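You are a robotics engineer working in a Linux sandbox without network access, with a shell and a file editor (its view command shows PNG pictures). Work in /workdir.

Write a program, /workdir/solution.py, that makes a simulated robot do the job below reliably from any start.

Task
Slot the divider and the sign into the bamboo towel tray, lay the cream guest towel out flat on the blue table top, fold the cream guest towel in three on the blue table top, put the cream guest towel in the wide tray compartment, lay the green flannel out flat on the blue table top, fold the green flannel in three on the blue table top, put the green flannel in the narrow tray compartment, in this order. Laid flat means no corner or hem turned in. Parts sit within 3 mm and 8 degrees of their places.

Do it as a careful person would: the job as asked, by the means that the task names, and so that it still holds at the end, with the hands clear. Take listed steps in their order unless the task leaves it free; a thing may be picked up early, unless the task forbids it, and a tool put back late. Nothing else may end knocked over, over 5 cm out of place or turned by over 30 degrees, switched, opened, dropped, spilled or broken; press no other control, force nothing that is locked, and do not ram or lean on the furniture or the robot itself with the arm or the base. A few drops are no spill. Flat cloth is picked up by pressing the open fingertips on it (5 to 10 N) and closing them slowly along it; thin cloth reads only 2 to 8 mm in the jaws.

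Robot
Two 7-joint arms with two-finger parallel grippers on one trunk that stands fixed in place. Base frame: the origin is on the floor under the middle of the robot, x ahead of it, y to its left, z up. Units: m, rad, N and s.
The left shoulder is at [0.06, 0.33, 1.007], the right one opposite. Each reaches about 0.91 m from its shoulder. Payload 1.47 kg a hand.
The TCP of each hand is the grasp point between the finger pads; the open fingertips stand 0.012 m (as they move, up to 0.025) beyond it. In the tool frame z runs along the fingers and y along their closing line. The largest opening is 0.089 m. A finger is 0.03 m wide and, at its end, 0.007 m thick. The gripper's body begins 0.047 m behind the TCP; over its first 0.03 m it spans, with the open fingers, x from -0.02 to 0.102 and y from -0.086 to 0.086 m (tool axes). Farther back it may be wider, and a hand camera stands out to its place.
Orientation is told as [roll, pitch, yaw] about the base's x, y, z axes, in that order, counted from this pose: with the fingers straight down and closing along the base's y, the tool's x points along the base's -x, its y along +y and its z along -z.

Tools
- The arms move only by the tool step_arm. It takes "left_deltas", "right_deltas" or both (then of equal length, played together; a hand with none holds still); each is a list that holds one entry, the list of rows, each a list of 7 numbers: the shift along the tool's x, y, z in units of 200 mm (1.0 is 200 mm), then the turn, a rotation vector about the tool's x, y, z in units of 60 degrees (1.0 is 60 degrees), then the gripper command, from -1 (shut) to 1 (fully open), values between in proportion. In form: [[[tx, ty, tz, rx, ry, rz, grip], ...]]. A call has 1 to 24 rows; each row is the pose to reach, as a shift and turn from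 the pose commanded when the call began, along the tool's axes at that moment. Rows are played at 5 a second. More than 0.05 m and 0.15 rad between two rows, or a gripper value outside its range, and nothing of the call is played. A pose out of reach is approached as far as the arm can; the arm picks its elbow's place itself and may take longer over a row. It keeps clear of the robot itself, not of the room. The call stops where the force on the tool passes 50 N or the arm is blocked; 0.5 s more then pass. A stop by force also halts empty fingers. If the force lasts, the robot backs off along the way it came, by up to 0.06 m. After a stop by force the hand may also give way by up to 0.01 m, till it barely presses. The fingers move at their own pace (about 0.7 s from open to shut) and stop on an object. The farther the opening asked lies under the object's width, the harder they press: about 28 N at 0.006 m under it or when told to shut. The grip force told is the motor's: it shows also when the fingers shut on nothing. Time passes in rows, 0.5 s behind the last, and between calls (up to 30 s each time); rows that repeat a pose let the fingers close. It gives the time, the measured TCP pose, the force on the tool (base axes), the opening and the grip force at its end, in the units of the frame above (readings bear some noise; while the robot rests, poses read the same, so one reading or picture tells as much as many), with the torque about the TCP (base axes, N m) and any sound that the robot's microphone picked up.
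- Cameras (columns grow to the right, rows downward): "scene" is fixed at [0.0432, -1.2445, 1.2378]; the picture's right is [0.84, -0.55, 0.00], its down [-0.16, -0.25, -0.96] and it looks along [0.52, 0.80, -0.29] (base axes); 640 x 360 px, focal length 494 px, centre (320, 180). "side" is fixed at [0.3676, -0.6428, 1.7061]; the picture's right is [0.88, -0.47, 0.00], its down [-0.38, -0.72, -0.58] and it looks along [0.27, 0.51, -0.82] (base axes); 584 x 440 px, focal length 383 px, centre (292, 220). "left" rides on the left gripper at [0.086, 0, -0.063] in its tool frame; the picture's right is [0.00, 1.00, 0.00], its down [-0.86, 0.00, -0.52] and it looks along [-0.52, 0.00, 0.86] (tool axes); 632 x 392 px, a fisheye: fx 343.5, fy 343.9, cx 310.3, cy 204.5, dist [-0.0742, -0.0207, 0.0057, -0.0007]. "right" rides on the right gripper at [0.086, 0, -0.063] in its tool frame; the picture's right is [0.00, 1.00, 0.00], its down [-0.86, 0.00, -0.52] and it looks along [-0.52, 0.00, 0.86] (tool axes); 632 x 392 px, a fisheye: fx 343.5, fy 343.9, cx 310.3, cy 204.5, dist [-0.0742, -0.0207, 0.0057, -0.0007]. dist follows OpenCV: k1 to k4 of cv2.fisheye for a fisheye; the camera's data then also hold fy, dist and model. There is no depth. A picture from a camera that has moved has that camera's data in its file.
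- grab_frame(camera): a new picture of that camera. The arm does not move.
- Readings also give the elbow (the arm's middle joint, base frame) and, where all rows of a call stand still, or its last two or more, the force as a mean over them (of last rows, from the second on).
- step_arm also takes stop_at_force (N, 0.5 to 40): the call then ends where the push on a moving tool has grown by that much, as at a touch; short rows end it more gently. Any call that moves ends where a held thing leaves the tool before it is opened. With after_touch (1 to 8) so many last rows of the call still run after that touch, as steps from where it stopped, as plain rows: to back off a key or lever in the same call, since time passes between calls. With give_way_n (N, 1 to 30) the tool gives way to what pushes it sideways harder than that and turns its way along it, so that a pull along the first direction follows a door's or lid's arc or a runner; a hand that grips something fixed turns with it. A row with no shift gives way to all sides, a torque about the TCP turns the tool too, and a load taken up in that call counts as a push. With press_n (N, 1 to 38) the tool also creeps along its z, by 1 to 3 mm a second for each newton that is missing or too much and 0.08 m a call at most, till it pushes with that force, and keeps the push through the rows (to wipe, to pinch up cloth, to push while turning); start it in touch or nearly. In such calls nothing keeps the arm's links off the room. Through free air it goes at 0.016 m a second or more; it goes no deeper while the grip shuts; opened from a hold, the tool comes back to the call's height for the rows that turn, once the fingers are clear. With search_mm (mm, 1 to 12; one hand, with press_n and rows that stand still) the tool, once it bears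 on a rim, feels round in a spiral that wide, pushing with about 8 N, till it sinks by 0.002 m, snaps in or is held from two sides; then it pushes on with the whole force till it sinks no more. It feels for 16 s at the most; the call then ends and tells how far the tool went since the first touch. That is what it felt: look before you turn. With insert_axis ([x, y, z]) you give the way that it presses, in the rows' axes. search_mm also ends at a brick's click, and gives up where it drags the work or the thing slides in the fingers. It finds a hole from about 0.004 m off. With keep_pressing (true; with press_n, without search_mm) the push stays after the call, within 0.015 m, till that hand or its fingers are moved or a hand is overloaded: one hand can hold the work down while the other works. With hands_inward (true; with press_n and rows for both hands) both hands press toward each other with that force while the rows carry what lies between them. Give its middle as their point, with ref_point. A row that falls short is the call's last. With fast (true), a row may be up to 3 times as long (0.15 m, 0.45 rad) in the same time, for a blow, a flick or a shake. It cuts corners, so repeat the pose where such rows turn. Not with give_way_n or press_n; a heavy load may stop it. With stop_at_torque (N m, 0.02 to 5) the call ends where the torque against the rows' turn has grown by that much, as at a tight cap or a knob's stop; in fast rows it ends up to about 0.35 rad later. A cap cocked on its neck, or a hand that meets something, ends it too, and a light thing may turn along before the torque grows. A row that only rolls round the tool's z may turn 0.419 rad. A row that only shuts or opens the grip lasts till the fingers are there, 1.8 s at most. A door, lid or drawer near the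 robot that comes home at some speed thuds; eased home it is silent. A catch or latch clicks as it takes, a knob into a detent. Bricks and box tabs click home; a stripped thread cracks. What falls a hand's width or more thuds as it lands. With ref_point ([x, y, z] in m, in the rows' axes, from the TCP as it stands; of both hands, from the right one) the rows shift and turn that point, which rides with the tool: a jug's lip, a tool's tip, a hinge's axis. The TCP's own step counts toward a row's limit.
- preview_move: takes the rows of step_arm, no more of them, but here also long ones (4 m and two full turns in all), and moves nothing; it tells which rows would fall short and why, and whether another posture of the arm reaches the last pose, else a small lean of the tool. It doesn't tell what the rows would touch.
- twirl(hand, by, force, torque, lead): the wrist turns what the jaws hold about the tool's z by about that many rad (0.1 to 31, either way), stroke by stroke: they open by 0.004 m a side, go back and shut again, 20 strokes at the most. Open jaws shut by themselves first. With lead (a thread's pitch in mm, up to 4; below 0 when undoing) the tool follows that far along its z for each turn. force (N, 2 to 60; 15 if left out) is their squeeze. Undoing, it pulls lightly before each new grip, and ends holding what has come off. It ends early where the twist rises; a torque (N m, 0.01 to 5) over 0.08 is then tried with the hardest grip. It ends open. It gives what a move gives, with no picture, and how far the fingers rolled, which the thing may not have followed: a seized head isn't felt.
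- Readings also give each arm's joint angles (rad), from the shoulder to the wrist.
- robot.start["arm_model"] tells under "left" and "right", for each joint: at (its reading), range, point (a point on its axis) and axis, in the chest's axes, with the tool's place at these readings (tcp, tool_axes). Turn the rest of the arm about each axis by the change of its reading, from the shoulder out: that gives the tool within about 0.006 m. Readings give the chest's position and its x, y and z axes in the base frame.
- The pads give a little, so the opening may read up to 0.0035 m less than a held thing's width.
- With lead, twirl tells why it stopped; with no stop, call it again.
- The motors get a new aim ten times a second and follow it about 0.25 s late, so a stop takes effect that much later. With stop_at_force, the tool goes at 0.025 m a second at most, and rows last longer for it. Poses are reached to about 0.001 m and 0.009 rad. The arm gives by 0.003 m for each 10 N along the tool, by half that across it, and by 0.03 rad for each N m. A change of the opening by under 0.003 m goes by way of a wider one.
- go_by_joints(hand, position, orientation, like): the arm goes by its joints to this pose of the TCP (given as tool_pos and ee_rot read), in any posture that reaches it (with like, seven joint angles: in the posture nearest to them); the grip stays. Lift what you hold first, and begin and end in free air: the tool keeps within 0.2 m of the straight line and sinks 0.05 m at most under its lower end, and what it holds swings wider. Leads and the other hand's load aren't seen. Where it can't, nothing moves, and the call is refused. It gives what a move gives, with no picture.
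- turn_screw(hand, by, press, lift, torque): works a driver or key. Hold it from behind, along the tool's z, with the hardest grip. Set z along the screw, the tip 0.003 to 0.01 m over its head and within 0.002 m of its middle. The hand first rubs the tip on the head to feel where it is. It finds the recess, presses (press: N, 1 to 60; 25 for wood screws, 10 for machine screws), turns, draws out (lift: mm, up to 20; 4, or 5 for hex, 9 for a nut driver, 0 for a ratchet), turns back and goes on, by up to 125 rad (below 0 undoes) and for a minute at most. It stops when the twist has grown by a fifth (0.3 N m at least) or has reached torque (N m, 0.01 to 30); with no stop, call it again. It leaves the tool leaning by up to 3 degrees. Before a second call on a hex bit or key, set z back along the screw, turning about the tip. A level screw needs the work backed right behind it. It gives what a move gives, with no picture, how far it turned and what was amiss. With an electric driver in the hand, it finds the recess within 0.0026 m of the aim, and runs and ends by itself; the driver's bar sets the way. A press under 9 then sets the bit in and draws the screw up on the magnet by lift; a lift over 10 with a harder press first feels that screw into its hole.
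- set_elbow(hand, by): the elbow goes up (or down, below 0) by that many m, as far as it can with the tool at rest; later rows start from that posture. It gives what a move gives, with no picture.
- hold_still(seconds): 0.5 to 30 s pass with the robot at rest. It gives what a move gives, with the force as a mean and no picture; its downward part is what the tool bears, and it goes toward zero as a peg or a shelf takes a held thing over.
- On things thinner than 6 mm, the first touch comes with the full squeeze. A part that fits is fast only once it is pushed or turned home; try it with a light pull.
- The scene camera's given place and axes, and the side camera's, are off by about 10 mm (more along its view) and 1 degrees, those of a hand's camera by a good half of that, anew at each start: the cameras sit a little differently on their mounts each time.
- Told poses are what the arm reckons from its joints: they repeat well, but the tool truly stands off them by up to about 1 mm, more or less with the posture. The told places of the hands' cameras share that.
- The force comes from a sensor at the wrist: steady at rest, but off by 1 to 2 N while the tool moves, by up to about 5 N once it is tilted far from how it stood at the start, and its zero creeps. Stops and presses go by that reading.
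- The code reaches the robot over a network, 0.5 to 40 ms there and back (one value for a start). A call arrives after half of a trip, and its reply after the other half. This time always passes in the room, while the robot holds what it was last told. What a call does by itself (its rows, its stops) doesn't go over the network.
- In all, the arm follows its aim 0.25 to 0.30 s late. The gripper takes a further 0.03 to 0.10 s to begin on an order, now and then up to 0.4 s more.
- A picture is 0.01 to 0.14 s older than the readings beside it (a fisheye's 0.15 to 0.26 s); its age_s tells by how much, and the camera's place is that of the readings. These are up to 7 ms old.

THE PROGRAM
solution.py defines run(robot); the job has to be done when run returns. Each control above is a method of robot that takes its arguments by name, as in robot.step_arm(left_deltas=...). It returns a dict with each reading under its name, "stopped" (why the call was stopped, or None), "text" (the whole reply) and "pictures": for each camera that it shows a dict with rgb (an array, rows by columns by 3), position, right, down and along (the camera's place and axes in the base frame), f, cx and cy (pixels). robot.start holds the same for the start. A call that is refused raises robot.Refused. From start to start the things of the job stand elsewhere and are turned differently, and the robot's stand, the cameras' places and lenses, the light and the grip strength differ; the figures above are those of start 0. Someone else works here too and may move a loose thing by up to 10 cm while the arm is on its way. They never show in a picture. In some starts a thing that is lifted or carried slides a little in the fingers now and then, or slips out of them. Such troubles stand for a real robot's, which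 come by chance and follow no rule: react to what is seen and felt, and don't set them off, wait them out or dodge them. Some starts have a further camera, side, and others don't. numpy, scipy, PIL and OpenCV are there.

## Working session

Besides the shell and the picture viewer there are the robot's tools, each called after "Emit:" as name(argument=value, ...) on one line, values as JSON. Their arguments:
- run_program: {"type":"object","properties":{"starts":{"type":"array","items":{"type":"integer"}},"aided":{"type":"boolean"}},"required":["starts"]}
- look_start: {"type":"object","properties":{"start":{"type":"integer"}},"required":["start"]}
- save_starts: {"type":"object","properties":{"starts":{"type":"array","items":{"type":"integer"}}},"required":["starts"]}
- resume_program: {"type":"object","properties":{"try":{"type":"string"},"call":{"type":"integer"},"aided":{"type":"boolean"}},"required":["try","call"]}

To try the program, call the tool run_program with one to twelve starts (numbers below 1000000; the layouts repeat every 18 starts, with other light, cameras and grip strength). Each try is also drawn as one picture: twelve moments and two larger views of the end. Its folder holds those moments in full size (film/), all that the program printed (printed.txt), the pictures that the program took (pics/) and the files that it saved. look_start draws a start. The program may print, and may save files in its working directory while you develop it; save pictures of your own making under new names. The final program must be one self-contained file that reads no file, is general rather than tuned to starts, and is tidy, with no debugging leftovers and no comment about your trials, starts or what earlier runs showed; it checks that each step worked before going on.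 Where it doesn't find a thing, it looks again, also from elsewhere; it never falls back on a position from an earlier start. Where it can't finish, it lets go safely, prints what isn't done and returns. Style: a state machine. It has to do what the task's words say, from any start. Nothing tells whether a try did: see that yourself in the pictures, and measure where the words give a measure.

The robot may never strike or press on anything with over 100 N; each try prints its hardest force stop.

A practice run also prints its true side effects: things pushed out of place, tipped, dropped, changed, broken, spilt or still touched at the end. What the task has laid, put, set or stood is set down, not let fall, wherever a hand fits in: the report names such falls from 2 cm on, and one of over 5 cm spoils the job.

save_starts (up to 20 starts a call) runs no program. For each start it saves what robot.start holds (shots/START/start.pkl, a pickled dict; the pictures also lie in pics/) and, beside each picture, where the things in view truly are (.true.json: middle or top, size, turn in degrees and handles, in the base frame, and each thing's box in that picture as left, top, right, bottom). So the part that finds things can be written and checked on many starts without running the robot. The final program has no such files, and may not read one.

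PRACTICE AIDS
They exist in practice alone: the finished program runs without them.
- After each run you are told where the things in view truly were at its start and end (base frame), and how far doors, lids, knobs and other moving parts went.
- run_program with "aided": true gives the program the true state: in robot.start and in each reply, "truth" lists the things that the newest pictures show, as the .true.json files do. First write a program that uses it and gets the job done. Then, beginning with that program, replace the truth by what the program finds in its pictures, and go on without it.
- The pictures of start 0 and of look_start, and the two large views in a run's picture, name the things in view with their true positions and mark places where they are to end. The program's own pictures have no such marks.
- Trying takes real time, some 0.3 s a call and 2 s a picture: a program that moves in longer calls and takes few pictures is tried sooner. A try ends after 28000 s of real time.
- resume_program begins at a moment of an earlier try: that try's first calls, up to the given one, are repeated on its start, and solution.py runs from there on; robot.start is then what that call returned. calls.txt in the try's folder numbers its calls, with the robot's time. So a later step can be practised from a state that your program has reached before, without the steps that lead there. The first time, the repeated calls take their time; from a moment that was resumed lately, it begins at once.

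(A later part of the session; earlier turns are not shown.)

```bash
cd /workdir; wc -l src/*.py
```

```text
  195 src/a_geom.py
   55 src/b_things.py
  310 src/c_vision.py
  123 src/d_shape.py
   41 src/dbg.py
  235 src/e_body.py
  282 src/f_parts.py
  357 src/g_cloth.py
  194 src/h_job.py
 1792 total
```

```bash
cd /workdir; cat src/g_cloth.py
```

```text
# ---------------------------------------------------------------- the cloths

PINCH_Z = TABLE_Z + 0.029      # the TCP's height when the fingers press on one layer


@dataclass
class Pinch:
    """The open hand's pose, the side whose finger stays still, and the way that the hem runs to the other hand."""
    pose: Pose
    inward: np.ndarray
    hem: np.ndarray = None

    def closing(self, pose, share):
        return pose.but(opening=self.pose.opening * (1 - share), shift=(*(self.inward * share * self.pose.opening / 2), 0))


class Pair:
    """Both hands' pinches of a cloth, and how they turn to hold it square before the robot."""

    def __init__(self, *pinches):
        self.pinches = dict(zip(HANDS, pinches))
        self.shut = {hand: pinch.closing(pinch.pose, 1) for hand, pinch in self.pinches.items()}
        left, right = (self.shut[hand].p[:2] for hand in HANDS)
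        self.middle, self.span = at_height((left + right) / 2, TABLE_Z + 0.12), norm(left - right) - 0.01
        self.slew = wrap(PI / 2 - heading(left - right))
        self.twist = {hand: self.slew + wrap(heading(SIDE[hand] * (right - left)) - heading(pinch.hem))
                      for hand, pinch in self.pinches.items()}

    def poses(self, middle, span, turned=1.0):
        half = span / 2 * vec(*along(PI / 2 - (1 - turned) * self.slew), 0)
        return {hand: wrist_free(hand, Pose(middle + SIDE[hand] * half, pose.yaw + turned * self.twist[hand], opening=0))
                for hand, pose in self.shut.items()}

    def rising(self, top):
        return [self.poses(self.middle + s * (top - self.middle), self.span, s) for s in np.linspace(0, 1, 6)]

    def ease(self, top, last):
        """From 0 to 1: how well the hands can lift the cloth to the top and lay it down to the last place."""
        opened_up = {hand: pinch.pose for hand, pinch in self.pinches.items()}
        if any(clearance(poses) < 0.02 for poses in (opened_up, self.shut, *self.rising(top))):
            return 0
        laid = self.poses(last, self.span)
        return math.exp(-sum(2 * norm(pinch.pose.lean) + 2 * abs(pinch.pose.yaw + self.twist[hand] - laid[hand].yaw)
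                             + abs(pinch.hem @ pinch.inward) for hand, pinch in self.pinches.items()))


class Folder:
    """Finds a cloth, lays it out, folds it and puts it into its compartment."""

    def __init__(self, scene, cloth, pictures):
        self.scene, self.body, self.cloth = scene, scene.body, cloth
        self.shape = find_cloth(cloth, scene.table, pictures)
        self.spot = self.shape and self.shape.centre
        self.diagonal = math.hypot(cloth.length, cloth.width)
        self.luck = np.random.default_rng(0)
        self.misses = []        # where pinches have missed since the cloth was last lifted

    def locate(self):
        scene = self.scene
        for variant in (0, 1, 0, 1):
            close = self.spot is not None
            pictures = scene.look_around(self.spot, height=0.42) if close else scene.look_all_over(variant)
            self.shape = find_cloth(self.cloth, scene.table, pictures)
            was, self.spot = self.spot, self.shape and self.shape.centre
            if self.shape and close and norm(self.spot - was) < 0.15:
                for tip in self.shape.tips:
                    tip.merit *= 0.15 ** sum(norm(tip.point - xy) < 0.05 for xy in self.misses)
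                show(self)  #DBG
                return pictures
        raise Setback(f"the {self.cloth.name} is not in sight")

    def plan_pinch(self, hand, xy, yaw, opening, inward=(0, 0), travel=0.0):
        """A pinch, or None. It leans as its reach needs, also after a travel inward, but so that both fingertips touch."""
        if xy[0] < self.scene.table.low[0] + 0.012 or norm(xy - SHOULDER[hand][:2]) < 0.24:
            return None
        upright = Pose((*xy, PINCH_Z), yaw, opening=opening)
        away = unit(xy - SHOULDER[hand][:2])
        pad = along(yaw) * np.sign(along(yaw) @ away)
        for lean in np.arange(0, 0.56, 0.05):
            pose = upright.but(lean=min(lean, 0.1) * away + max(0, lean - 0.1) * pad)
            ends = pose, pose.but(shift=(*(vec(*inward) * (travel + opening / 2)), 0.02))
            if all(overreach(hand, end) <= 0 and not self.scene.near_leaflet(end) for end in ends):
                return Pinch(pose, vec(*inward))
        return None

    def tip_pinches(self, hand, tip, toward):
        """The ways to pinch a tip, first those over the side that runs toward a point."""
        sides = sorted(tip.sides, key=lambda side: -side @ (toward - tip.point))
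        for side, other in (sides, sides[::-1]):
            inward = left_of(side) * np.sign(left_of(side) @ other)
            slant = np.clip((side @ other) / (inward @ other), -0.5, 1.2)
            xy = tip.point + 0.019 * inward + 0.02 * (1 + slant) * side
            if self.scene.over_tray(xy + np.outer((-0.02, 0.02), inward), 0.028).any():
                continue
            middle = mid_yaw(hand, xy)
            for turn in sorted((wrap(heading(way * side) - middle) for way in (1, -1)), key=abs):
                if abs(turn) < 2.6 and (pinch := self.plan_pinch(hand, xy, middle + turn, 0.038, inward)):
                    yield Pinch(pinch.pose, inward, sides[0])

    def middle_pinch(self, hands=HANDS):
        """A wide pinch well inside the cloth, and its hand. Near a wall of the tray, the jaws close along that wall."""
        outline = self.shape.outline[::5].astype(np.float32)
        points = grid(outline.min(0), outline.max(0), 0.01).reshape(-1, 2)
        depth = np.array([cv2.pointPolygonTest(outline, tuple(p), True) for p in points])
        room = np.minimum(depth, self.scene.to_wood(points).max(-1) - 0.04)
        points, room = points[room > 0.005], room[room > 0.005]
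        for xy in points[np.argsort(self.luck.normal(-room, 0.003))]:
            hand, to_wood = min(hands, key=lambda h: norm(xy - SHOULDER[h][:2])), self.scene.to_wood(xy)
            yaw = heading(xy - SHOULDER[hand][:2]) + SIDE[hand] * PI
            if to_wood.min() < 0.05:
                yaw = heading(self.scene.tray[:2, 0]) + SIDE[hand] * (PI / 2, PI)[to_wood.argmax()]
            if pinch := self.plan_pinch(hand, xy, yaw, 0.055):
                return hand, pinch
        raise Setback(f"the {self.cloth.name} is out of reach")

    def approach(self, pinches, height):
        waiting = {OTHER[hand]: aside(OTHER[hand], pinch.pose.p[1]) for hand, pinch in pinches.items()}
        self.body.hurry({**waiting, **{hand: pinch.pose.but(z=TABLE_Z + 0.16) for hand, pinch in pinches.items()}},
                        {**waiting, **{hand: pinch.pose.back(height) for hand, pinch in pinches.items()}})

    def pinch(self, pinches, height, force=7):
        """Feels down to the cloth from a height, presses the fingertips on it and closes them."""
        body = self.body
        show(self, {h: p.pose for h, p in pinches.items()})  #DBG
        self.approach(pinches, height)
        body.play({hand: [body.aim[hand]] * int(height / 0.003 + 3) for hand in pinches}, press_n=force)
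        shares = np.r_[0, 0, np.linspace(0, 1, 7), 1]
        body.play({hand: [pinch.closing(body.aim[hand], s) for s in shares] for hand, pinch in pinches.items()}, press_n=force)
        st(body, "pinch", pinches); log("joints", *[body.last[h + "_joint angles"] for h in HANDS])  #DBG
        missed = [pinch.pose.p[:2] for hand, pinch in pinches.items() if not body.holds(hand) or body.opening(hand) > 0.03]
        self.misses = self.misses + missed if missed else []
        if missed:
            raise Setback(f"a pinch missed the {self.cloth.name}")

    def release(self, hands, opening, away):
        body = self.body
        body.grip(hands, opening)
        body.move(*({hand: body.aim[hand].but(shift=(*away, z)) for hand in hands} for z in (0.035, 0.1)))

    def move_aside(self):
        """Slides the heap to the table's end, to make room."""
        body, table = self.body, self.scene.table
        hand, pinch = self.middle_pinch(["left"])
        self.pinch({hand: pinch}, 0.06)
        start = body.aim[hand]
        shift = vec(table.low[0] + 0.17 - self.spot[0], table.high[1] - 0.025 - self.shape.outline[:, 1].max())
        self.spot = self.spot + shift
        body.go(hand, *(start.but(shift=(*(s * shift), z)) for s, z in ((0, 0.04), (1, 0.04), (1, 0.01))))
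        self.release([hand], 0.07, (0, 0))

    def drag_out(self):
        """Lifts the cloth by one point until it hangs free, and draws it out along the table."""
        body, scene, shape = self.body, self.scene, self.shape
        choices = [(tip.merit * norm(tip.point - shape.centre) ** 3 * self.luck.lognormal(0.3 * SIDE[hand] - 2 * norm(pinch.pose.lean), 0.3),
                    hand, pinch) for tip in shape.tips for hand in HANDS for pinch in self.tip_pinches(hand, tip, shape.centre)]
        hand, pinch = max(choices, key=lambda choice: choice[0])[1:] if choices else self.middle_pinch()
        self.pinch({hand: pinch}, 0.04 if choices else 0.065)
        start, hang = body.aim[hand], self.diagonal - 0.025
        x, last = scene.table.low[0] + 0.21, scene.centred(hang) - hang / 2 + 0.04
        first = min(last + hang + 0.1, scene.room()[1], SHOULDER[hand][1] + 0.62)
        way = [start.but(z=TABLE_Z + 0.2), start.but(z=TABLE_Z + hang + 0.06, shift=(x - start.p[0], 0, 0))]
        way += [Pose((x, first + s * (last - first), PINCH_Z + 0.01 + hang * (1 - drop)), start.yaw, opening=0)
                for s, drop in ((0, 0), (0.35, 0.17), (0.65, 0.5), (1, 1))]
        self.spot = vec(x, last + hang / 2)
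        waiting = aside(OTHER[hand], min(last, start.p[1]) if hand == "left" else max(first, start.p[1]))
        body.move(*({hand: wrist_free(hand, pose), OTHER[hand]: waiting} for pose in way))
        st(body, "dragged", [hand])  #DBG
        self.release([hand], 0.035, (0, -0.01))

    def promise(self, a, b):
        """How likely it is that two tips are the ends of a hem, best of a long one."""
        cloth, distance = self.cloth, norm(a.point - b.point)
        if distance > cloth.length + 0.025:
            fit = 0.05
        elif distance > cloth.length - 0.06 and self.shape.straight_between(a, b):
            fit = 3
        else:
            fit = min(1, distance / cloth.width)
        return a.merit * b.merit * fit * (8 if a.on_diagonal != b.on_diagonal else 1)

    def spreading_places(self, span):
        """Where the middle between the hands is to be: for drawing the cloth taut, and at last on the table."""
        cloth, near = self.cloth, self.scene.table.low[0]
        return (vec(near + 0.24, self.scene.centred(cloth.length + 0.02), PINCH_Z + min(cloth.length, self.diagonal - 0.5 * span) + 0.03),
                vec(max(near + 0.075, 0.31), self.scene.centred(max(span, cloth.width - 0.03) + 0.05), PINCH_Z + 0.009))

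    def best_pair(self):
        """The most promising way to take the cloth by two tips: its score and the Pair, if there is one."""
        ranked = [(self.promise(a, b) * self.luck.lognormal(0, 0.3), a, b) for a, b in itertools.permutations(self.shape.tips, 2)
                  if norm(a.point - b.point) > 0.17 and unit(a.point - b.point)[1] > -0.15]
        best = (0, None)
        for promise, a, b in sorted(ranked, key=lambda choice: -choice[0]):
            if promise > best[0]:
                for pinches in itertools.product(self.tip_pinches("left", a, b.point), self.tip_pinches("right", b, a.point)):
                    pair = Pair(*pinches)
                    best = max(best, (promise * pair.ease(*self.spreading_places(pair.span)), pair), key=lambda choice: choice[0])
        log("pair", best[0])  #DBG
        return best

    def spread(self, pair):
        """Lifts the cloth by two tips, draws it taut between them, and lays it down toward the robot."""
        body, cloth = self.body, self.cloth
        self.pinch(pair.pinches, 0.025)
        top = self.spreading_places(pair.span)[0]
        self.spot = top[:2] - (0.04, 0)
        body.move(*pair.rising(top), hold=4)
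        span = self.draw_taut(pair, top)
        hang = cloth.width if span > 0.75 * cloth.length else cloth.length
        last = self.spreading_places(span)[1]
        first = vec(self.scene.leaflet_front(last[1] + vec(-span, span) / 2) - 0.045, last[1], PINCH_Z + hang - 0.01)
        body.move(pair.poses(first + (0, 0, 0.01), span), pair.poses(first, span), step=0.03, hold=3)
        # Where the table is not deep enough, the spare length goes into a pleat rather than into a turned hem.
        roomy = first[0] - last[0] > hang + 0.01
        way = ((0.35, 0.17), (0.6, 0.44), (0.85, 0.78), (1, 1)) if roomy else ((0.33, 0.17), (0.42, 0.35), (0.42, 0.85), (1, 1))
        body.move(*(pair.poses(first + (last - first) * (s, 0, drop), span) for s, drop in way), step=0.038)
        st(body, "laid")  #DBG
        self.release(HANDS, 0.03, (-0.02, 0))

    def draw_taut(self, pair, middle):
        """Parts the hands in small steps until the cloth pulls. Gives the span at which it is just straight."""
        def pull():
            return -sum(SIDE[hand] * self.body.last[hand + "_mean force"][1] for hand in HANDS) / 2

        slack, span = pull(), pair.span
        F = []  #DBG
        while span < self.diagonal - 0.05:
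            span += 0.018
            self.body.move(pair.poses(middle, span), hold=2)
            F.append(round(pull() - slack, 2))  #DBG
            if not all(self.body.holds(hand) for hand in HANDS):
                raise Setback(f"the {self.cloth.name} slipped from a hand")
            if pull() - slack > 0.6:
                break
        log("taut", pair.span, span, F)  #DBG
        return span - min(0.014, 0.004 + 0.004 * (pull() - slack))

    def folds_shown(self, first_side):
        """How many folds the cloth shows if it lies as a neat, smooth rectangle, else None."""
        cloth, shape = self.cloth, self.shape
        if shape.cover > 0.8:
            return 0 if self.is_laid_out(cover=0.965, slack=0.016, bite=0.011) else None
        folds = 1 if shape.cover > 0.52 else 2
        neat = shape.is_rectangle(cloth.width, cloth.length * (3 - folds) / 3, 0.022, 0.022)
        return folds if neat and not shape.is_creased(first_side if folds == 1 else -first_side, folds) else None

    def is_laid_out(self, cover, slack, bite):
        """Whether the cloth lies wholly on the table top and shows its full size, within these bounds."""
        return (self.shape.cover > cover and self.shape.outline[:, 0].min() > self.scene.table.low[0] + 0.012
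                and self.shape.is_rectangle(self.cloth.width, self.cloth.length, slack, bite))

    def fold(self, side, folds_before):
        """Lays a third of the cloth over, by the two corners on its left (side 1) or right (-1)."""
        body, cloth = self.body, self.cloth
        own = "left" if side > 0 else "right"
        corners = self.shape.quadrangle()
        near, far = corners[:, (side + 1) // 2]
        if self.scene.over_tray([near, far], 0.028).any():
            return self.slide(1, 0.07)
        hem, wide = unit(far - near), norm(corners[:, 1] - corners[:, 0], axis=1).mean()
        inward = -side * left_of(hem)
        flap = min(wide / 2, wide - cloth.length / 3) if folds_before else cloth.length / 3
        travel = 2 * flap - 0.08 + 0.013 * folds_before
        # The outer finger starts just off the hem: a hem that is doubled up in the jaws stays turned back when they open.
        points = {own: self.shape.edge_near(far - 0.022 * hem), OTHER[own]: self.shape.edge_near(near + 0.022 * hem)}
        pinches = {hand: self.plan_pinch(hand, xy + 0.015 * inward, nearest(heading(hem), SIDE[hand] * PI), 0.034, inward, travel)
                   for hand, xy in points.items()}
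        if not all(pinches.values()):
            return self.slide(-side)
        self.pinch(pinches, 0.008)
        rise = 0.014 + 0.007 * folds_before
        body.play({hand: [pose.but(shift=(*(inward * travel * (1 - math.cos(a)) / 2), 0.39 * travel * math.sin(a) + rise * a / PI))
                          for a in np.linspace(0, PI, 15)[1:]] for hand, pose in body.aim.items()})
        st(body, "over")  #DBG
        self.release(HANDS, 0.03, 0.02 * inward)

    def slide(self, side, distance=0.2):
        """Draws the cloth to its left (side 1) or right (-1) under the fingertips, as far as there is room."""
        body, corners = self.body, self.shape.quadrangle()
        edge = corners[:, (side + 1) // 2].mean(0)
        distance = min(distance, side * (self.scene.room()[(side + 1) // 2] - edge[1]))
        hand = "left" if side > 0 else "right"
        touch = self.plan_pinch(hand, edge - (0, side * 0.03), SIDE[hand] * PI / 2, 0.07)
        if touch is None or distance < 0.02:
            raise Setback(f"there is no way to slide the {self.cloth.name}")
        self.approach({hand: touch}, 0.015)
        way = np.r_[np.zeros(7), np.linspace(0, side * distance, 14)]
        body.play({hand: [body.aim[hand].but(shift=(0, y, 0)) for y in way]}, press_n=5)
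        self.spot = self.spot + (0, side * distance)
        body.go(hand, body.aim[hand].but(shift=(0, 0, 0.1)))

    def near_end(self):
        """Where the folded cloth is taken, and the way from there to its far end."""
        near, far = self.shape.quadrangle().mean(1)
        return near + 0.03 * unit(far - near), unit(far - near)

    def stow(self):
        """Lifts the folded cloth by its near end, stands its far end in the compartment and lays it down."""
        body, scene = self.body, self.scene
        hand = scene.hand_at_tray()
        xy, ahead = self.near_end()
        pinch = self.plan_pinch(hand, xy, heading(ahead) + SIDE[hand] * PI / 2, 0.06, ahead)
        if pinch is None:
            return self.slide(SIDE[hand])
        self.pinch({hand: pinch}, 0.06 if scene.over_tray(xy, 0.03) else 0.025, force=9)
        self.spot = None
        up = [body.aim[hand].but(shift=(self.cloth.width - 0.055) * vec(*(ahead * (1 - math.cos(a))), math.sin(a)))
              for a in np.linspace(0, 0.46 * PI, 13)[1:]]
        body.go(hand, *up, up[-1].but(shift=(0, 0, 0.08)))
        offset, play = 0, np.ptp(self.cloth.bay) / 2 - self.cloth.length / 6
        for attempts_left in (3, 2, 1, 0):
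            above, *down, end = self.way_in(hand, offset)
            body.go(hand, above, step=0.025, hold=4)
            tray = fit_tray([scene.look(hand)], scene.tray)
            peek(self, hand, "above")  #DBG
            if attempts_left and tray is not None and norm((tray - scene.tray)[:2, 3]) > 0.01:
                scene.tray = on_table(*tray[:2, 3], heading(tray[:2, 0]))
                continue
            body.go(hand, *down, step=0.022)
            miss = self.off_middle(scene.look(hand))
            log("miss", miss); peek(self, hand, "half")  #DBG
            if abs(miss) < 0.7 * play or not attempts_left:
                break
            offset = np.clip(offset - miss, -0.04, 0.04)
            body.go(hand, *down[-2::-1], above)
        body.go(hand, end, step=0.03)
        st(body, "laid in", [hand])  #DBG
        self.spot = moved(scene.tray, (0, np.mean(self.cloth.bay), 0))[:2]
        body.go(hand, *(end.but(opening=0.05 * s, shift=-0.015 * s * scene.tray[:3, 0]) for s in (0.25, 0.5, 0.75, 1)))
        body.go(hand, body.aim[hand].but(shift=(0, 0, 0.1)))

    def way_in(self, hand, offset):
        """The hand's poses: over the compartment, on the way down till the cloth is half laid, and at the end."""
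        far, hang = self.cloth.width / 2, self.cloth.width - 0.05
        way = ((far - 0.05, offset, hang + 0.065), (far - 0.04, offset, hang + 0.015), (far - 0.02, offset, hang - 0.01),
               (far - 0.55 * hang, 0.6 * offset, 0.52 * hang), (far - hang + 0.007, 0.3 * offset, 0))
        points = moved(self.scene.tray, np.add(way, (0, np.mean(self.cloth.bay), PINCH_Z - TABLE_Z + TRAY_FLOOR + 0.014)))
        return [Pose(point, heading(self.scene.tray[:2, 0]) + SIDE[hand] * PI / 2, opening=0) for point in points]

    def off_middle(self, picture):
        """How far the far end of the half-laid cloth lies to the left of its compartment's middle."""
        cells = grid((0.085, -0.12), (0.14, 0.121), 0.002)
        points = moved(self.scene.tray, at_height(cells + (0, np.mean(self.cloth.bay)), 0.025))
        share = shown([picture], self.cloth.colour, points)[0]
        return (share * cells[..., 1]).sum() / (share.sum() + 1)

    def is_in_place(self, pictures):
        cloth, tray = self.cloth, self.scene.tray
        inside = grid((-TRAY_HALF_INSIDE, cloth.bay[0]), (TRAY_HALF_INSIDE, cloth.bay[1]), 0.004)
        covered = (shown(pictures, cloth.colour, moved(tray, at_height(inside, 0.02)))[0] > 0.4).sum() * 0.004 ** 2
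        around = grid((-0.3, -0.3), (0.3, 0.3), 0.004)
        beyond = (abs(around - (0, np.mean(cloth.bay))) > (TRAY_HALF_INSIDE + 0.005, np.ptp(cloth.bay) / 2 + 0.005)).any(-1)
        at_rim = opened(shown(pictures, cloth.colour, moved(tray, at_height(around, TRAY_RIM)))[0] > 0.7, 1)
        spilt = ndimage.binary_propagation(at_rim & ~beyond, mask=at_rim)[beyond].sum() * 0.004 ** 2
        log("stowed", covered / (cloth.length * cloth.width / 3), spilt)  #DBG
        return covered > 0.8 * cloth.length * cloth.width / 3 and spilt < 0.0004
```

```bash
cd /workdir; cat src/f_parts.py src/h_job.py
```

```text
# ---------------------------------------------------------------- the divider and the sign

class Fitter:
    """Finds a part, stands it up if it has fallen, and slots it into the tray."""

    def __init__(self, scene, part, pictures):
        self.scene, self.body, self.part = scene, scene.body, part
        self.spot = scene.table.spot_part(part, pictures, {})
        self.place = None       # where it rests, or where it is to go back to
        self.hold = {}          # by hand: the hand's pose in the part's frame
        self.snags = 0          # how often something has been in the way of seeing or taking it as it lies

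    def locate(self):
        """Finds the part. Tells whether it sits in its seat."""
        scene, part = self.scene, self.part
        for variant in (0, 1, 0, 1):
            if self.spot is None:
                self.spot = scene.table.spot_part(part, scene.look_all_over(variant), scene.others(part))
            if self.spot is None:
                self.spot = moved(scene.tray, part.seat)[:2]
            pictures = scene.look_around(self.spot, height=0.36 + 0.06 * variant)
            log("truth", truth(self.part.name))  #DBG
            if scene.over_tray(self.spot, 0.03):
                scene.find_tray(pictures)
                if self.is_in_place(pictures):
                    return True
            self.spot = scene.table.spot_part(part, pictures, scene.others(part), self.spot)
            if self.spot is not None:
                floor = TABLE_Z + TRAY_FLOOR * scene.over_tray(self.spot, -0.01)
                self.place = fit_part(part, pictures, self.spot, floor, scene.others(part))
                if self.place is not None:
                    return False
        if self.spot is None or not scene.over_tray(self.spot, 0.06):
            raise Setback(f"the {part.name} is not in sight")
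        self.place, self.snags = frame(vec(*self.spot, TABLE_Z + 0.012) - part.middle), 2
        return False

    def is_in_place(self, pictures):
        """Whether the pictures show it in its seat. Less is asked of a part seen there before, as cloth may hide its edges."""
        seat = self.scene.tray @ frame(self.part.seat)
        rays = part_rays(self.part, pictures, seat, 0.03, self.scene.others(self.part))
        _, agreement = fit_outline(self.part.boxes, seat, rays, vec(0.001, 0.001, 0.001, 0.005, 0.005, 0.005), (0.003, 0.001))
        log("seat", len(rays), agreement)  #DBG
        return agreement > (0.35 if self.part in self.scene.fitted else 0.5) and agreement * len(rays) > 1000 * self.part.length

    def is_upright(self):
        return self.place[2, 2] > 0.95

    def grasp(self, hand, grip):
        """The hand's pose for a grip of the part as it rests: from above, with the wrist in the middle of its range."""
        poses = [hand_pose(hand, self.place @ turn @ grip.matrix, grip.opening) for turn in self.part.turns]
        return wrist_free(hand, min(poses, key=lambda pose: 5 * pose.pointing[2] + abs(pose.yaw - mid_yaw(hand, pose.p))))

    def picking_hand(self):
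        seating = self.scene.hand_at_tray()
        strain = {hand: extra_lean(hand, self.grasp(hand, self.part.grips[0])) for hand in HANDS}
        return seating if strain[seating] < self.part.length - 0.04 else min(HANDS, key=strain.get)

    def pick(self, hand, grip):
        """Takes the part after a last look from close by, since it may have been moved."""
        body, part = self.body, self.part
        grasp = self.grasp(hand, grip)
        hover = leaning(hand, grasp).back(0.07 + 0.4 * (part.length - 0.08))
        body.hurry({hand: hover, OTHER[hand]: aside(OTHER[hand], grasp.p[1])}, hold=3)
        rays = part_rays(part, [self.scene.look(hand)], self.place, 0.03, self.scene.others(part))
        seen, agreement = fit_outline(part.boxes, self.place, rays, vec(0.003, 0.003, 0.001, 0, 0, 0.03), (0.003, 0.001))
        log("hover", hand, len(rays), agreement, (seen - self.place)[:3, 3], heading((inv(self.place) @ seen)[:2, 0]), grasp.yaw, leaning(hand, grasp).lean)  #DBG
        shift = norm((seen - self.place)[:3, 3])
        at_tray = self.scene.over_tray(self.spot, 0.05)
        self.snags += at_tray       # until it is properly held
        if agreement < (0.35 if at_tray else 0.55) or shift > 0.012:
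            raise Setback(f"the {part.name} is no longer where it was")
        if shift > 0.005:
            self.place = seen
        square = self.grasp(hand, grip)
        square = square.but(z=max(square.p[2], TABLE_Z + 0.027), yaw=nearest(square.yaw, grasp.yaw))
        grasp = leaning(hand, square)
        body.go(hand, grasp.back(0.06 if at_tray else 0.03))
        if body.go(hand, grasp, step=0.005, stop_at_force=6):
            raise Setback(f"the fingers met something on their way to the {part.name}")
        pointing = grasp.pointing @ square.matrix[:3, :3]
        jaws = square.matrix @ frame(spin=(0, math.atan2(pointing[0], pointing[2]), 0))
        self.place = min((self.place @ turn for turn in part.turns), key=lambda place: norm(place @ grip.matrix - jaws))
        self.close(hand, inv(self.place) @ jaws)

    def close(self, hand, hold):
        self.body.grip([hand], 0)
        st(self.body, "closed", [hand])  #DBG
        widths = np.ptp(self.part.boxes[..., abs(hold[:3, 1]).argmax()], axis=1)
        if abs(widths - self.body.opening(hand)).min() > 0.005:
            self.snags += 1
            self.release(hand)
            raise Setback(f"the {self.part.name} is not properly in the jaws")
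        self.hold[hand], self.snags = hold, 0

    def release(self, hand):
        self.hold.pop(hand, None)
        self.body.grip([hand], min(MAX_OPENING, self.body.opening(hand) + 0.022))
        self.body.go(hand, self.body.aim[hand].back(0.08))

    def holding_at(self, hand, place):
        return hand_pose(hand, place @ self.hold[hand], 0)

    def carry(self, hand, place):
        """Lifts the part, turns it where it is clear of the leaflet, and brings it over the place."""
        start, end = self.body.aim[hand], self.holding_at(hand, place)
        z = max(start.p[2], TABLE_Z + 0.135)
        x = min(start.p[0], self.scene.leaflet_front(start.p[1]) - self.part.length / 2 - 0.03)
        turning = start.but(z=z, shift=(x - start.p[0], 0, 0))
        self.spot = None
        self.body.go(hand, start.but(z=z), turning, turning.but(yaw=end.yaw, lean=end.lean), end.but(z=z), end, hold=2)
        self.spot = place[:2, 3]

    def set_down(self, hand):
        self.carry(hand, frame((0, 0, 0.02)) @ self.place)
        self.body.go(hand, *(self.holding_at(hand, frame((0, 0, z)) @ self.place) for z in (0.018, -0.008)), step=0.002, stop_at_force=4)
        self.release(hand)

    def put_back(self):
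        for hand in list(self.hold):
            try:
                if self.body.holds(hand):
                    self.set_down(hand)
            finally:
                self.hold.pop(hand, None)

    def free_place(self, hand):
        """A bare place where this hand can stand the part for the hand that seats it."""
        scene, cells = self.scene, self.scene.table.cells
        bare = shown(scene.look_all_over(), "table", at_height(cells, TABLE_Z))[0] > 0.2
        own = moved(inv(self.place), at_height(cells, moved(self.place, self.part.middle)[2])) - self.part.middle
        bare |= (abs(own) < np.ptp(self.part.corners, axis=0) / 2 + 0.025).all(-1) & ~scene.over_tray(cells, 0)
        room = ndimage.minimum_filter1d(ndimage.distance_transform_edt(np.pad(bare, 1))[1:-1, 1:-1] * Table.CELL,
                                        int(np.ptp(self.part.corners[:, 0]) / Table.CELL), axis=0)
        reach = np.maximum(*(norm(cells - SHOULDER[h][:2], axis=-1) for h in (hand, scene.hand_at_tray())))
        score = 8 * np.minimum(room, 0.07 + self.part.corners[:, 1].max()) - np.maximum(reach, 0.64) - 0.1 * norm(cells - (0.55, 0), axis=-1)
        return on_table(*cells.reshape(-1, 2)[score.argmax()], 0)

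    def bring(self):
        """Stands the part where the hand that seats it can take it well."""
        hand = self.picking_hand()
        place = self.free_place(hand)
        self.pick(hand, self.part.grips[0])
        self.place = place
        self.set_down(hand)

    def grip_from_above(self):
        """The hand and the grip that come to the part most nearly from above."""
        def strain(choice):
            pose = self.grasp(*choice)
            return norm(pose.lean) + 2 * extra_lean(choice[0], pose) + 0.1 * norm(pose.p - SHOULDER[choice[0]])

        return min(((hand, Pose(grip.p * (1, side, 1), side * grip.yaw, grip.lean * (1, side), grip.opening))
                    for hand, side in SIDE.items() for grip in self.part.grips), key=strain)

    def is_hemmed_in(self):
        return self.snags >= 2 or norm(self.grasp(*self.grip_from_above()).lean) > 0.8

    def nudge(self):
        """Draws the part away from the tray's walls under the fingertips."""
        body, middle = self.body, moved(self.place, self.part.middle)
        hand = min(HANDS, key=lambda h: norm(middle - SHOULDER[h]))
        shift = max((0.035 * along(angle) for angle in np.arange(16) * PI / 8), key=lambda s: self.scene.to_wood(middle[:2] + s).min())
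        touch = Pose(middle + (0, 0, 0.02), mid_yaw(hand, middle), opening=0.004)
        self.snags = 0
        body.hurry({hand: touch.but(z=TABLE_Z + 0.14), OTHER[hand]: aside(OTHER[hand], middle[1])}, hold=1)
        body.go(hand, touch, step=0.004, stop_at_force=3)
        st(body, "nudge", [hand])  #DBG
        body.play({hand: [body.aim[hand].but(shift=(*(s * shift), 0)) for s in np.linspace(0, 1, 10)]}, press_n=4)
        st(body, "nudged", [hand])  #DBG
        body.go(hand, body.aim[hand].back(0.08))

    def stand_up(self):
        """Stands the fallen part on the table."""
        hand, grip = self.grip_from_above()
        lies_flat = norm(grip.lean) > 1
        place = self.free_place(OTHER[hand] if lies_flat else hand)
        self.pick(hand, grip)
        if lies_flat:
            hand = self.hand_over(hand, place)
        self.place = place
        self.set_down(hand)

    def hand_over(self, giver, place):
        """Offers the part to the other hand, which can stand it at the place. Gives that hand."""
        body, grip, taker, side = self.body, self.part.offer, OTHER[giver], SIDE[giver]
        pointing = self.hold[giver][:3, 2]
        y, z = side * unit(grip.pointing - pointing), -unit(grip.pointing + pointing)
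        offered = frame((self.scene.table.low[0] / 2 + 0.38, 0, TABLE_Z + 0.14))
        offered[:3, :3] = np.cross(y, z), y, z
        self.spot = None
        lifted = body.aim[giver].but(z=TABLE_Z + 0.2)
        body.go(giver, lifted)
        drawn_in = wrist_free(giver, Pose((offered[0, 3], side * 0.1, lifted.p[2]), lifted.yaw, opening=0))
        offer, take = self.holding_at(giver, offered), hand_pose(taker, offered @ grip.matrix, grip.opening)
        body.move({giver: drawn_in, taker: aside(taker, 0)}, {giver: offer, taker: aside(taker, 0)},
                  {giver: offer, taker: take.back(0.16)}, {giver: offer, taker: take.back(0.05)}, hold=1)
        st(body, "offered"); log(body.last["left_joint angles"], body.last["right_joint angles"]); snap(body)  #DBG
        if body.go(taker, take, step=0.005, stop_at_force=6):
            raise Setback(f"the fingers met the {self.part.name} too early")
        self.close(taker, grip.matrix)
        snap(body)  #DBG
        self.place = place
        self.release(giver)
        body.go(giver, body.aim[giver].back(0.06), aside(giver, place[1, 3]))
        return taker

    def slot_in(self):
        hand = self.scene.hand_at_tray()
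        self.pick(hand, self.part.grips[0])
        for _ in range(2):
            self.carry(hand, self.scene.tray @ self.over_seat(*self.part.hover))
            tray = self.line_up(hand)
            if (self.enter_slots if self.part is DIVIDER else self.enter_socket)(hand, tray):
                return self.release(hand)
        raise Setback(f"the {self.part.name} did not go into its seat")

    def over_seat(self, x, y, z):
        return frame(vec(*self.part.seat[:2], TRAY_RIM) + (x, y, z))

    def line_up(self, hand):
        """Looks at the held part and its seat together. Gives the tray's place as that picture shows it."""
        body, part, tray = self.body, self.part, self.scene.tray
        for _ in range(3):
            picture, tool = self.scene.look(hand), body.aim[hand].matrix
            before, tray = tray, fit_tray([picture], self.scene.tray)
            guess = tool @ inv(self.hold[hand])
            rays = part_rays(part, [picture], guess, 0.015, self.scene.others(part))
            held, agreement = fit_outline(part.boxes, guess, rays, vec(0.004, 0.003, 0.005, 0.003, 0.03, 0.003), (0.004, 0.001, 0.0002))
            if tray is None or agreement < 0.5 or not body.holds(hand):
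                raise Setback(f"the {part.name} and its seat are not both in sight")
            self.hold[hand] = inv(held) @ tool
            self.scene.tray = on_table(*tray[:2, 3], heading(tray[:2, 0]))
            log("line", (inv(guess) @ held)[:3, 3], cv2.Rodrigues((inv(guess) @ held)[:3, :3])[0].ravel(), agreement, "seen", moved(held, part.middle), "tray z", tray[2, 3], truth(part.name))  #DBG
            if norm((tray - before)[:2, 3]) < 0.015:
                break
            body.go(hand, self.holding_at(hand, tray @ self.over_seat(*part.hover)), step=0.02, hold=2)
        return tray

    def push_home(self, hand, at_mouth):
        """Pushes the part straight down from the mouth of its seat. Tells whether it went in."""
        depth = TRAY_RIM - TRAY_FLOOR
        self.body.go(hand, at_mouth.but(shift=(0, 0, -depth - 0.012)), step=0.003, stop_at_force=7)
        st(self.body, "home %.4f" % (self.body.aim[hand].p[2] - at_mouth.p[2] + depth), [hand])  #DBG
        return at_mouth.p[2] - self.body.aim[hand].p[2] > 0.6 * depth

    def enter_slots(self, hand, tray):
        """Weaves the divider's near end into its slot, draws it against the wall and weaves the far end in after it."""
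        body, part = self.body, self.part
        share = np.linspace(0, 1, 25)[1:]
        weaving = list(zip(share, 0.004 * np.sin(10 * PI * share)))

        def pose(x, y, z, pitch=-0.08, yaw=0.0):
            return self.holding_at(hand, tray @ self.over_seat(x, y, z) @ frame(spin=(0, pitch, yaw), about=(-part.length / 2, 0, 0)))

        body.go(hand, pose(0.004, 0, 0.008), step=0.02, spin=0.1)
        if body.play({hand: [pose(0.004, w, 0.006 - 0.018 * s) for s, w in weaving]}, stop_at_force=5):
            return False
        body.go(hand, pose(-0.003, 0, -0.012), step=0.002)
        body.play({hand: [pose(-0.003 - 0.002 * s, 0, -0.012, 0.08 * (s - 1), 1.2 * w / part.length) for s, w in weaving]})
        return self.push_home(hand, pose(-0.005, 0, 0, 0))

    def enter_socket(self, hand, tray):
        """Tries the sign's foot lightly at points round the socket's middle, until it sinks in."""
        body = self.body

        def pose(xy, z):
            return self.holding_at(hand, tray @ self.over_seat(*xy, z))

        clear = 0.008
        for k in range(24):
            xy = 0.0006 * math.sqrt(k) * along(2.4 * k)
            body.go(hand, body.aim[hand].but(z=pose(xy, clear).p[2]), pose(xy, clear), step=0.01)
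            body.go(hand, pose(xy, clear - 0.02), step=0.0012, stop_at_force=3.5)
            reached = body.aim[hand].p[2] - pose(xy, 0).p[2]
            st(body, "peck %d %.4f %s" % (k, reached, _r((body.measured(hand, 0).matrix @ inv(self.hold[hand]) - tray @ self.over_seat(0, 0, 0))[:2, 3])), [hand])  #DBG
            if reached < clear - 0.017:
                return self.push_home(hand, pose(xy, 0))
            clear = reached + 0.004
        return False


# ---------------------------------------------------------------- the job

class State(enum.Enum):
    SURVEY = enum.auto()
    INSPECT_PART = enum.auto()
    NUDGE = enum.auto()
    STAND_UP = enum.auto()
    BRING = enum.auto()
    SLOT_IN = enum.auto()
    MAKE_ROOM = enum.auto()
    INSPECT_CLOTH = enum.auto()
    DRAG_OUT = enum.auto()
    SPREAD = enum.auto()
    SMOOTH = enum.auto()
    FOLD = enum.auto()
    STOW = enum.auto()
    CHECK_ALL = enum.auto()
    RECOVER = enum.auto()
    DONE = enum.auto()


class Job:
    """Each state is a method that gives the next. Every action is followed by an inspection of what it did."""
    TRIES = {State.SURVEY: 3, State.INSPECT_PART: 18, State.MAKE_ROOM: 6, State.INSPECT_CLOTH: 45, State.RECOVER: 25}

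    def __init__(self, robot):
        self.robot, self.body = robot, Body(robot)
        self.scene = Scene(self.body)
        self.todo = [DIVIDER, SIGN, TOWEL, FLANNEL]
        self.handlers = {}
        self.tries = Counter()
        self.folds = None       # None until the cloth has been seen lying flat
        self.spreads = None     # counted from the last drag
        self.slides = []        # the sides to which it has not been slid since it was spread
        self.fold_side = 1      # the side from which the first fold is laid
        self.pair = None

    @property
    def handler(self):
        return self.handlers[self.todo[0]]

    def run(self):
        state = State.SURVEY
        state = getattr(self, "first", state)  #DBG
        while state is not State.DONE:
            step = (state, *self.todo[:1])
            self.tries[step] += 1
            if self.tries[step] > self.TRIES.get(state, math.inf):
                break
            log("STATE", state.name, self.todo and self.todo[0].name, "t=%.1f" % self.body.last["time"]); keep(self)  #DBG
            if self.body.last["time"] > LIMIT or state.name == UNTIL: break  #DBG
            try:
                state = getattr(self, state.name.lower())()
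            except (Setback, self.robot.Refused, *UNMEASURABLE) as trouble:
                log("SETBACK", str(trouble), "" if isinstance(trouble, Setback) else __import__("traceback").format_exc())  #DBG
                print(f"{state.name}: {trouble}")
                state = State.RECOVER
        self.finish()

    def inspection(self):
        if not self.handlers:
            return State.SURVEY
        if not self.todo:
            return State.CHECK_ALL
        if self.todo == [TOWEL, FLANNEL] and not self.scene.waiting:
            return State.MAKE_ROOM
        return State.INSPECT_PART if isinstance(self.todo[0], Part) else State.INSPECT_CLOTH

    def survey(self):
        self.body.take_posture()
        pictures = self.scene.survey()
        self.handlers = {thing: (Fitter if isinstance(thing, Part) else Folder)(self.scene, thing, pictures) for thing in self.todo}
        return self.inspection()

    def inspect_part(self):
        fitter = self.handler
        if fitter.locate():
            self.scene.fitted.append(self.todo.pop(0))
            return self.inspection()
        if fitter.is_hemmed_in():
            return State.NUDGE
        if not fitter.is_upright():
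            return State.STAND_UP
        return State.SLOT_IN if fitter.picking_hand() == self.scene.hand_at_tray() else State.BRING

    def nudge(self):
        self.handler.nudge()
        return State.INSPECT_PART

    def stand_up(self):
        self.handler.stand_up()
        return State.INSPECT_PART

    def bring(self):
        self.handler.bring()
        return State.INSPECT_PART

    def slot_in(self):
        self.handler.slot_in()
        return State.INSPECT_PART

    def make_room(self):
        waiting = self.handlers[FLANNEL]
        waiting.locate()
        ys = self.scene.table.high[1] - waiting.shape.outline[:, 1]
        if ys.max() > 0.28 and ys.min() > 0.08 and self.tries[State.MAKE_ROOM, TOWEL] < 4:
            waiting.move_aside()
        else:
            self.scene.waiting = waiting.shape
        return self.inspection()

    def inspect_cloth(self):
        folder = self.handler
        pictures = folder.locate()
        self.scene.watch_tray(pictures)
        if self.folds == 2 and self.scene.over_tray(folder.spot, 0):
            self.scene.find_tray(pictures)
            if folder.is_in_place(pictures):
                self.todo.pop(0)
                self.folds = self.spreads = self.scene.waiting = None
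                return self.inspection()
            if self.scene.to_wood(folder.near_end()[0]).min() < 0.036:
                self.folds = None
        folds = folder.folds_shown(self.fold_side)
        if folds == 0:
            self.fold_side = -1 if folder.spot[1] >= 0 else 1
        self.folds = folds if folds == 0 or (self.folds is not None and folds in (self.folds, self.folds + 1)) else None
        if self.folds is not None:
            return State.STOW if self.folds == 2 else State.FOLD
        if self.slides and folder.is_laid_out(cover=0.915, slack=0.06, bite=0.06):
            return State.SMOOTH
        score, self.pair = folder.best_pair()
        heap = self.spreads is None and folder.shape.cover < 0.4 and score < 0.15
        stuck = (self.spreads or 0) >= 3 and folder.shape.cover < 0.62
        return State.DRAG_OUT if self.pair is None or heap or stuck else State.SPREAD

    def drag_out(self):
        self.spreads = 0
        self.handler.drag_out()
        return State.INSPECT_CLOTH

    def spread(self):
        self.spreads = (self.spreads or 0) + 1
        self.slides = [1, -1] if sum(self.scene.room()) > 0 else [-1, 1]
        self.handler.spread(self.pair)
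        return State.INSPECT_CLOTH

    def smooth(self):
        """A slide rolls out a corner or hem that is turned under on the trailing side."""
        self.handler.slide(self.slides.pop(0), 0.1)
        return State.INSPECT_CLOTH

    def fold(self):
        self.handler.fold(self.fold_side * (-1) ** self.folds, self.folds)
        return State.INSPECT_CLOTH

    def stow(self):
        self.handler.stow()
        return State.INSPECT_CLOTH

    def check_all(self):
        pictures = self.scene.look_around(self.scene.tray[:2, 3])
        self.scene.find_tray(pictures)
        self.todo = [thing for thing, handler in self.handlers.items()
                     if not (handler.is_in_place(pictures) or handler.is_in_place(self.scene.look_around(handler.spot, height=0.36)))]
        if not self.todo:
            return State.DONE
        return State.INSPECT_PART if isinstance(self.todo[0], Part) else State.INSPECT_CLOTH

    def recover(self):
        if self.inspection() is State.INSPECT_PART:
            self.handler.put_back()
        with suppress(ShortFall):
            self.body.let_go()
        self.body.unwind(always=True)
        return self.inspection()

    def finish(self):
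        try:
            self.body.let_go()
        except (Setback, self.robot.Refused) as trouble:
            print("While letting go:", trouble)
        if self.todo:
            print("Not done:", ", ".join(f"{step} the {thing.name}" for thing in self.todo for step in self.steps_left(thing)))

    def steps_left(self, thing):
        if isinstance(thing, Part):
            return ["slot in"]
        done = 0 if thing is not self.todo[0] or self.folds is None else 1 + (self.folds == 2)
        return ["lay out", "fold", "put away"][done:]


def run(robot):
    Job(robot).run()
```

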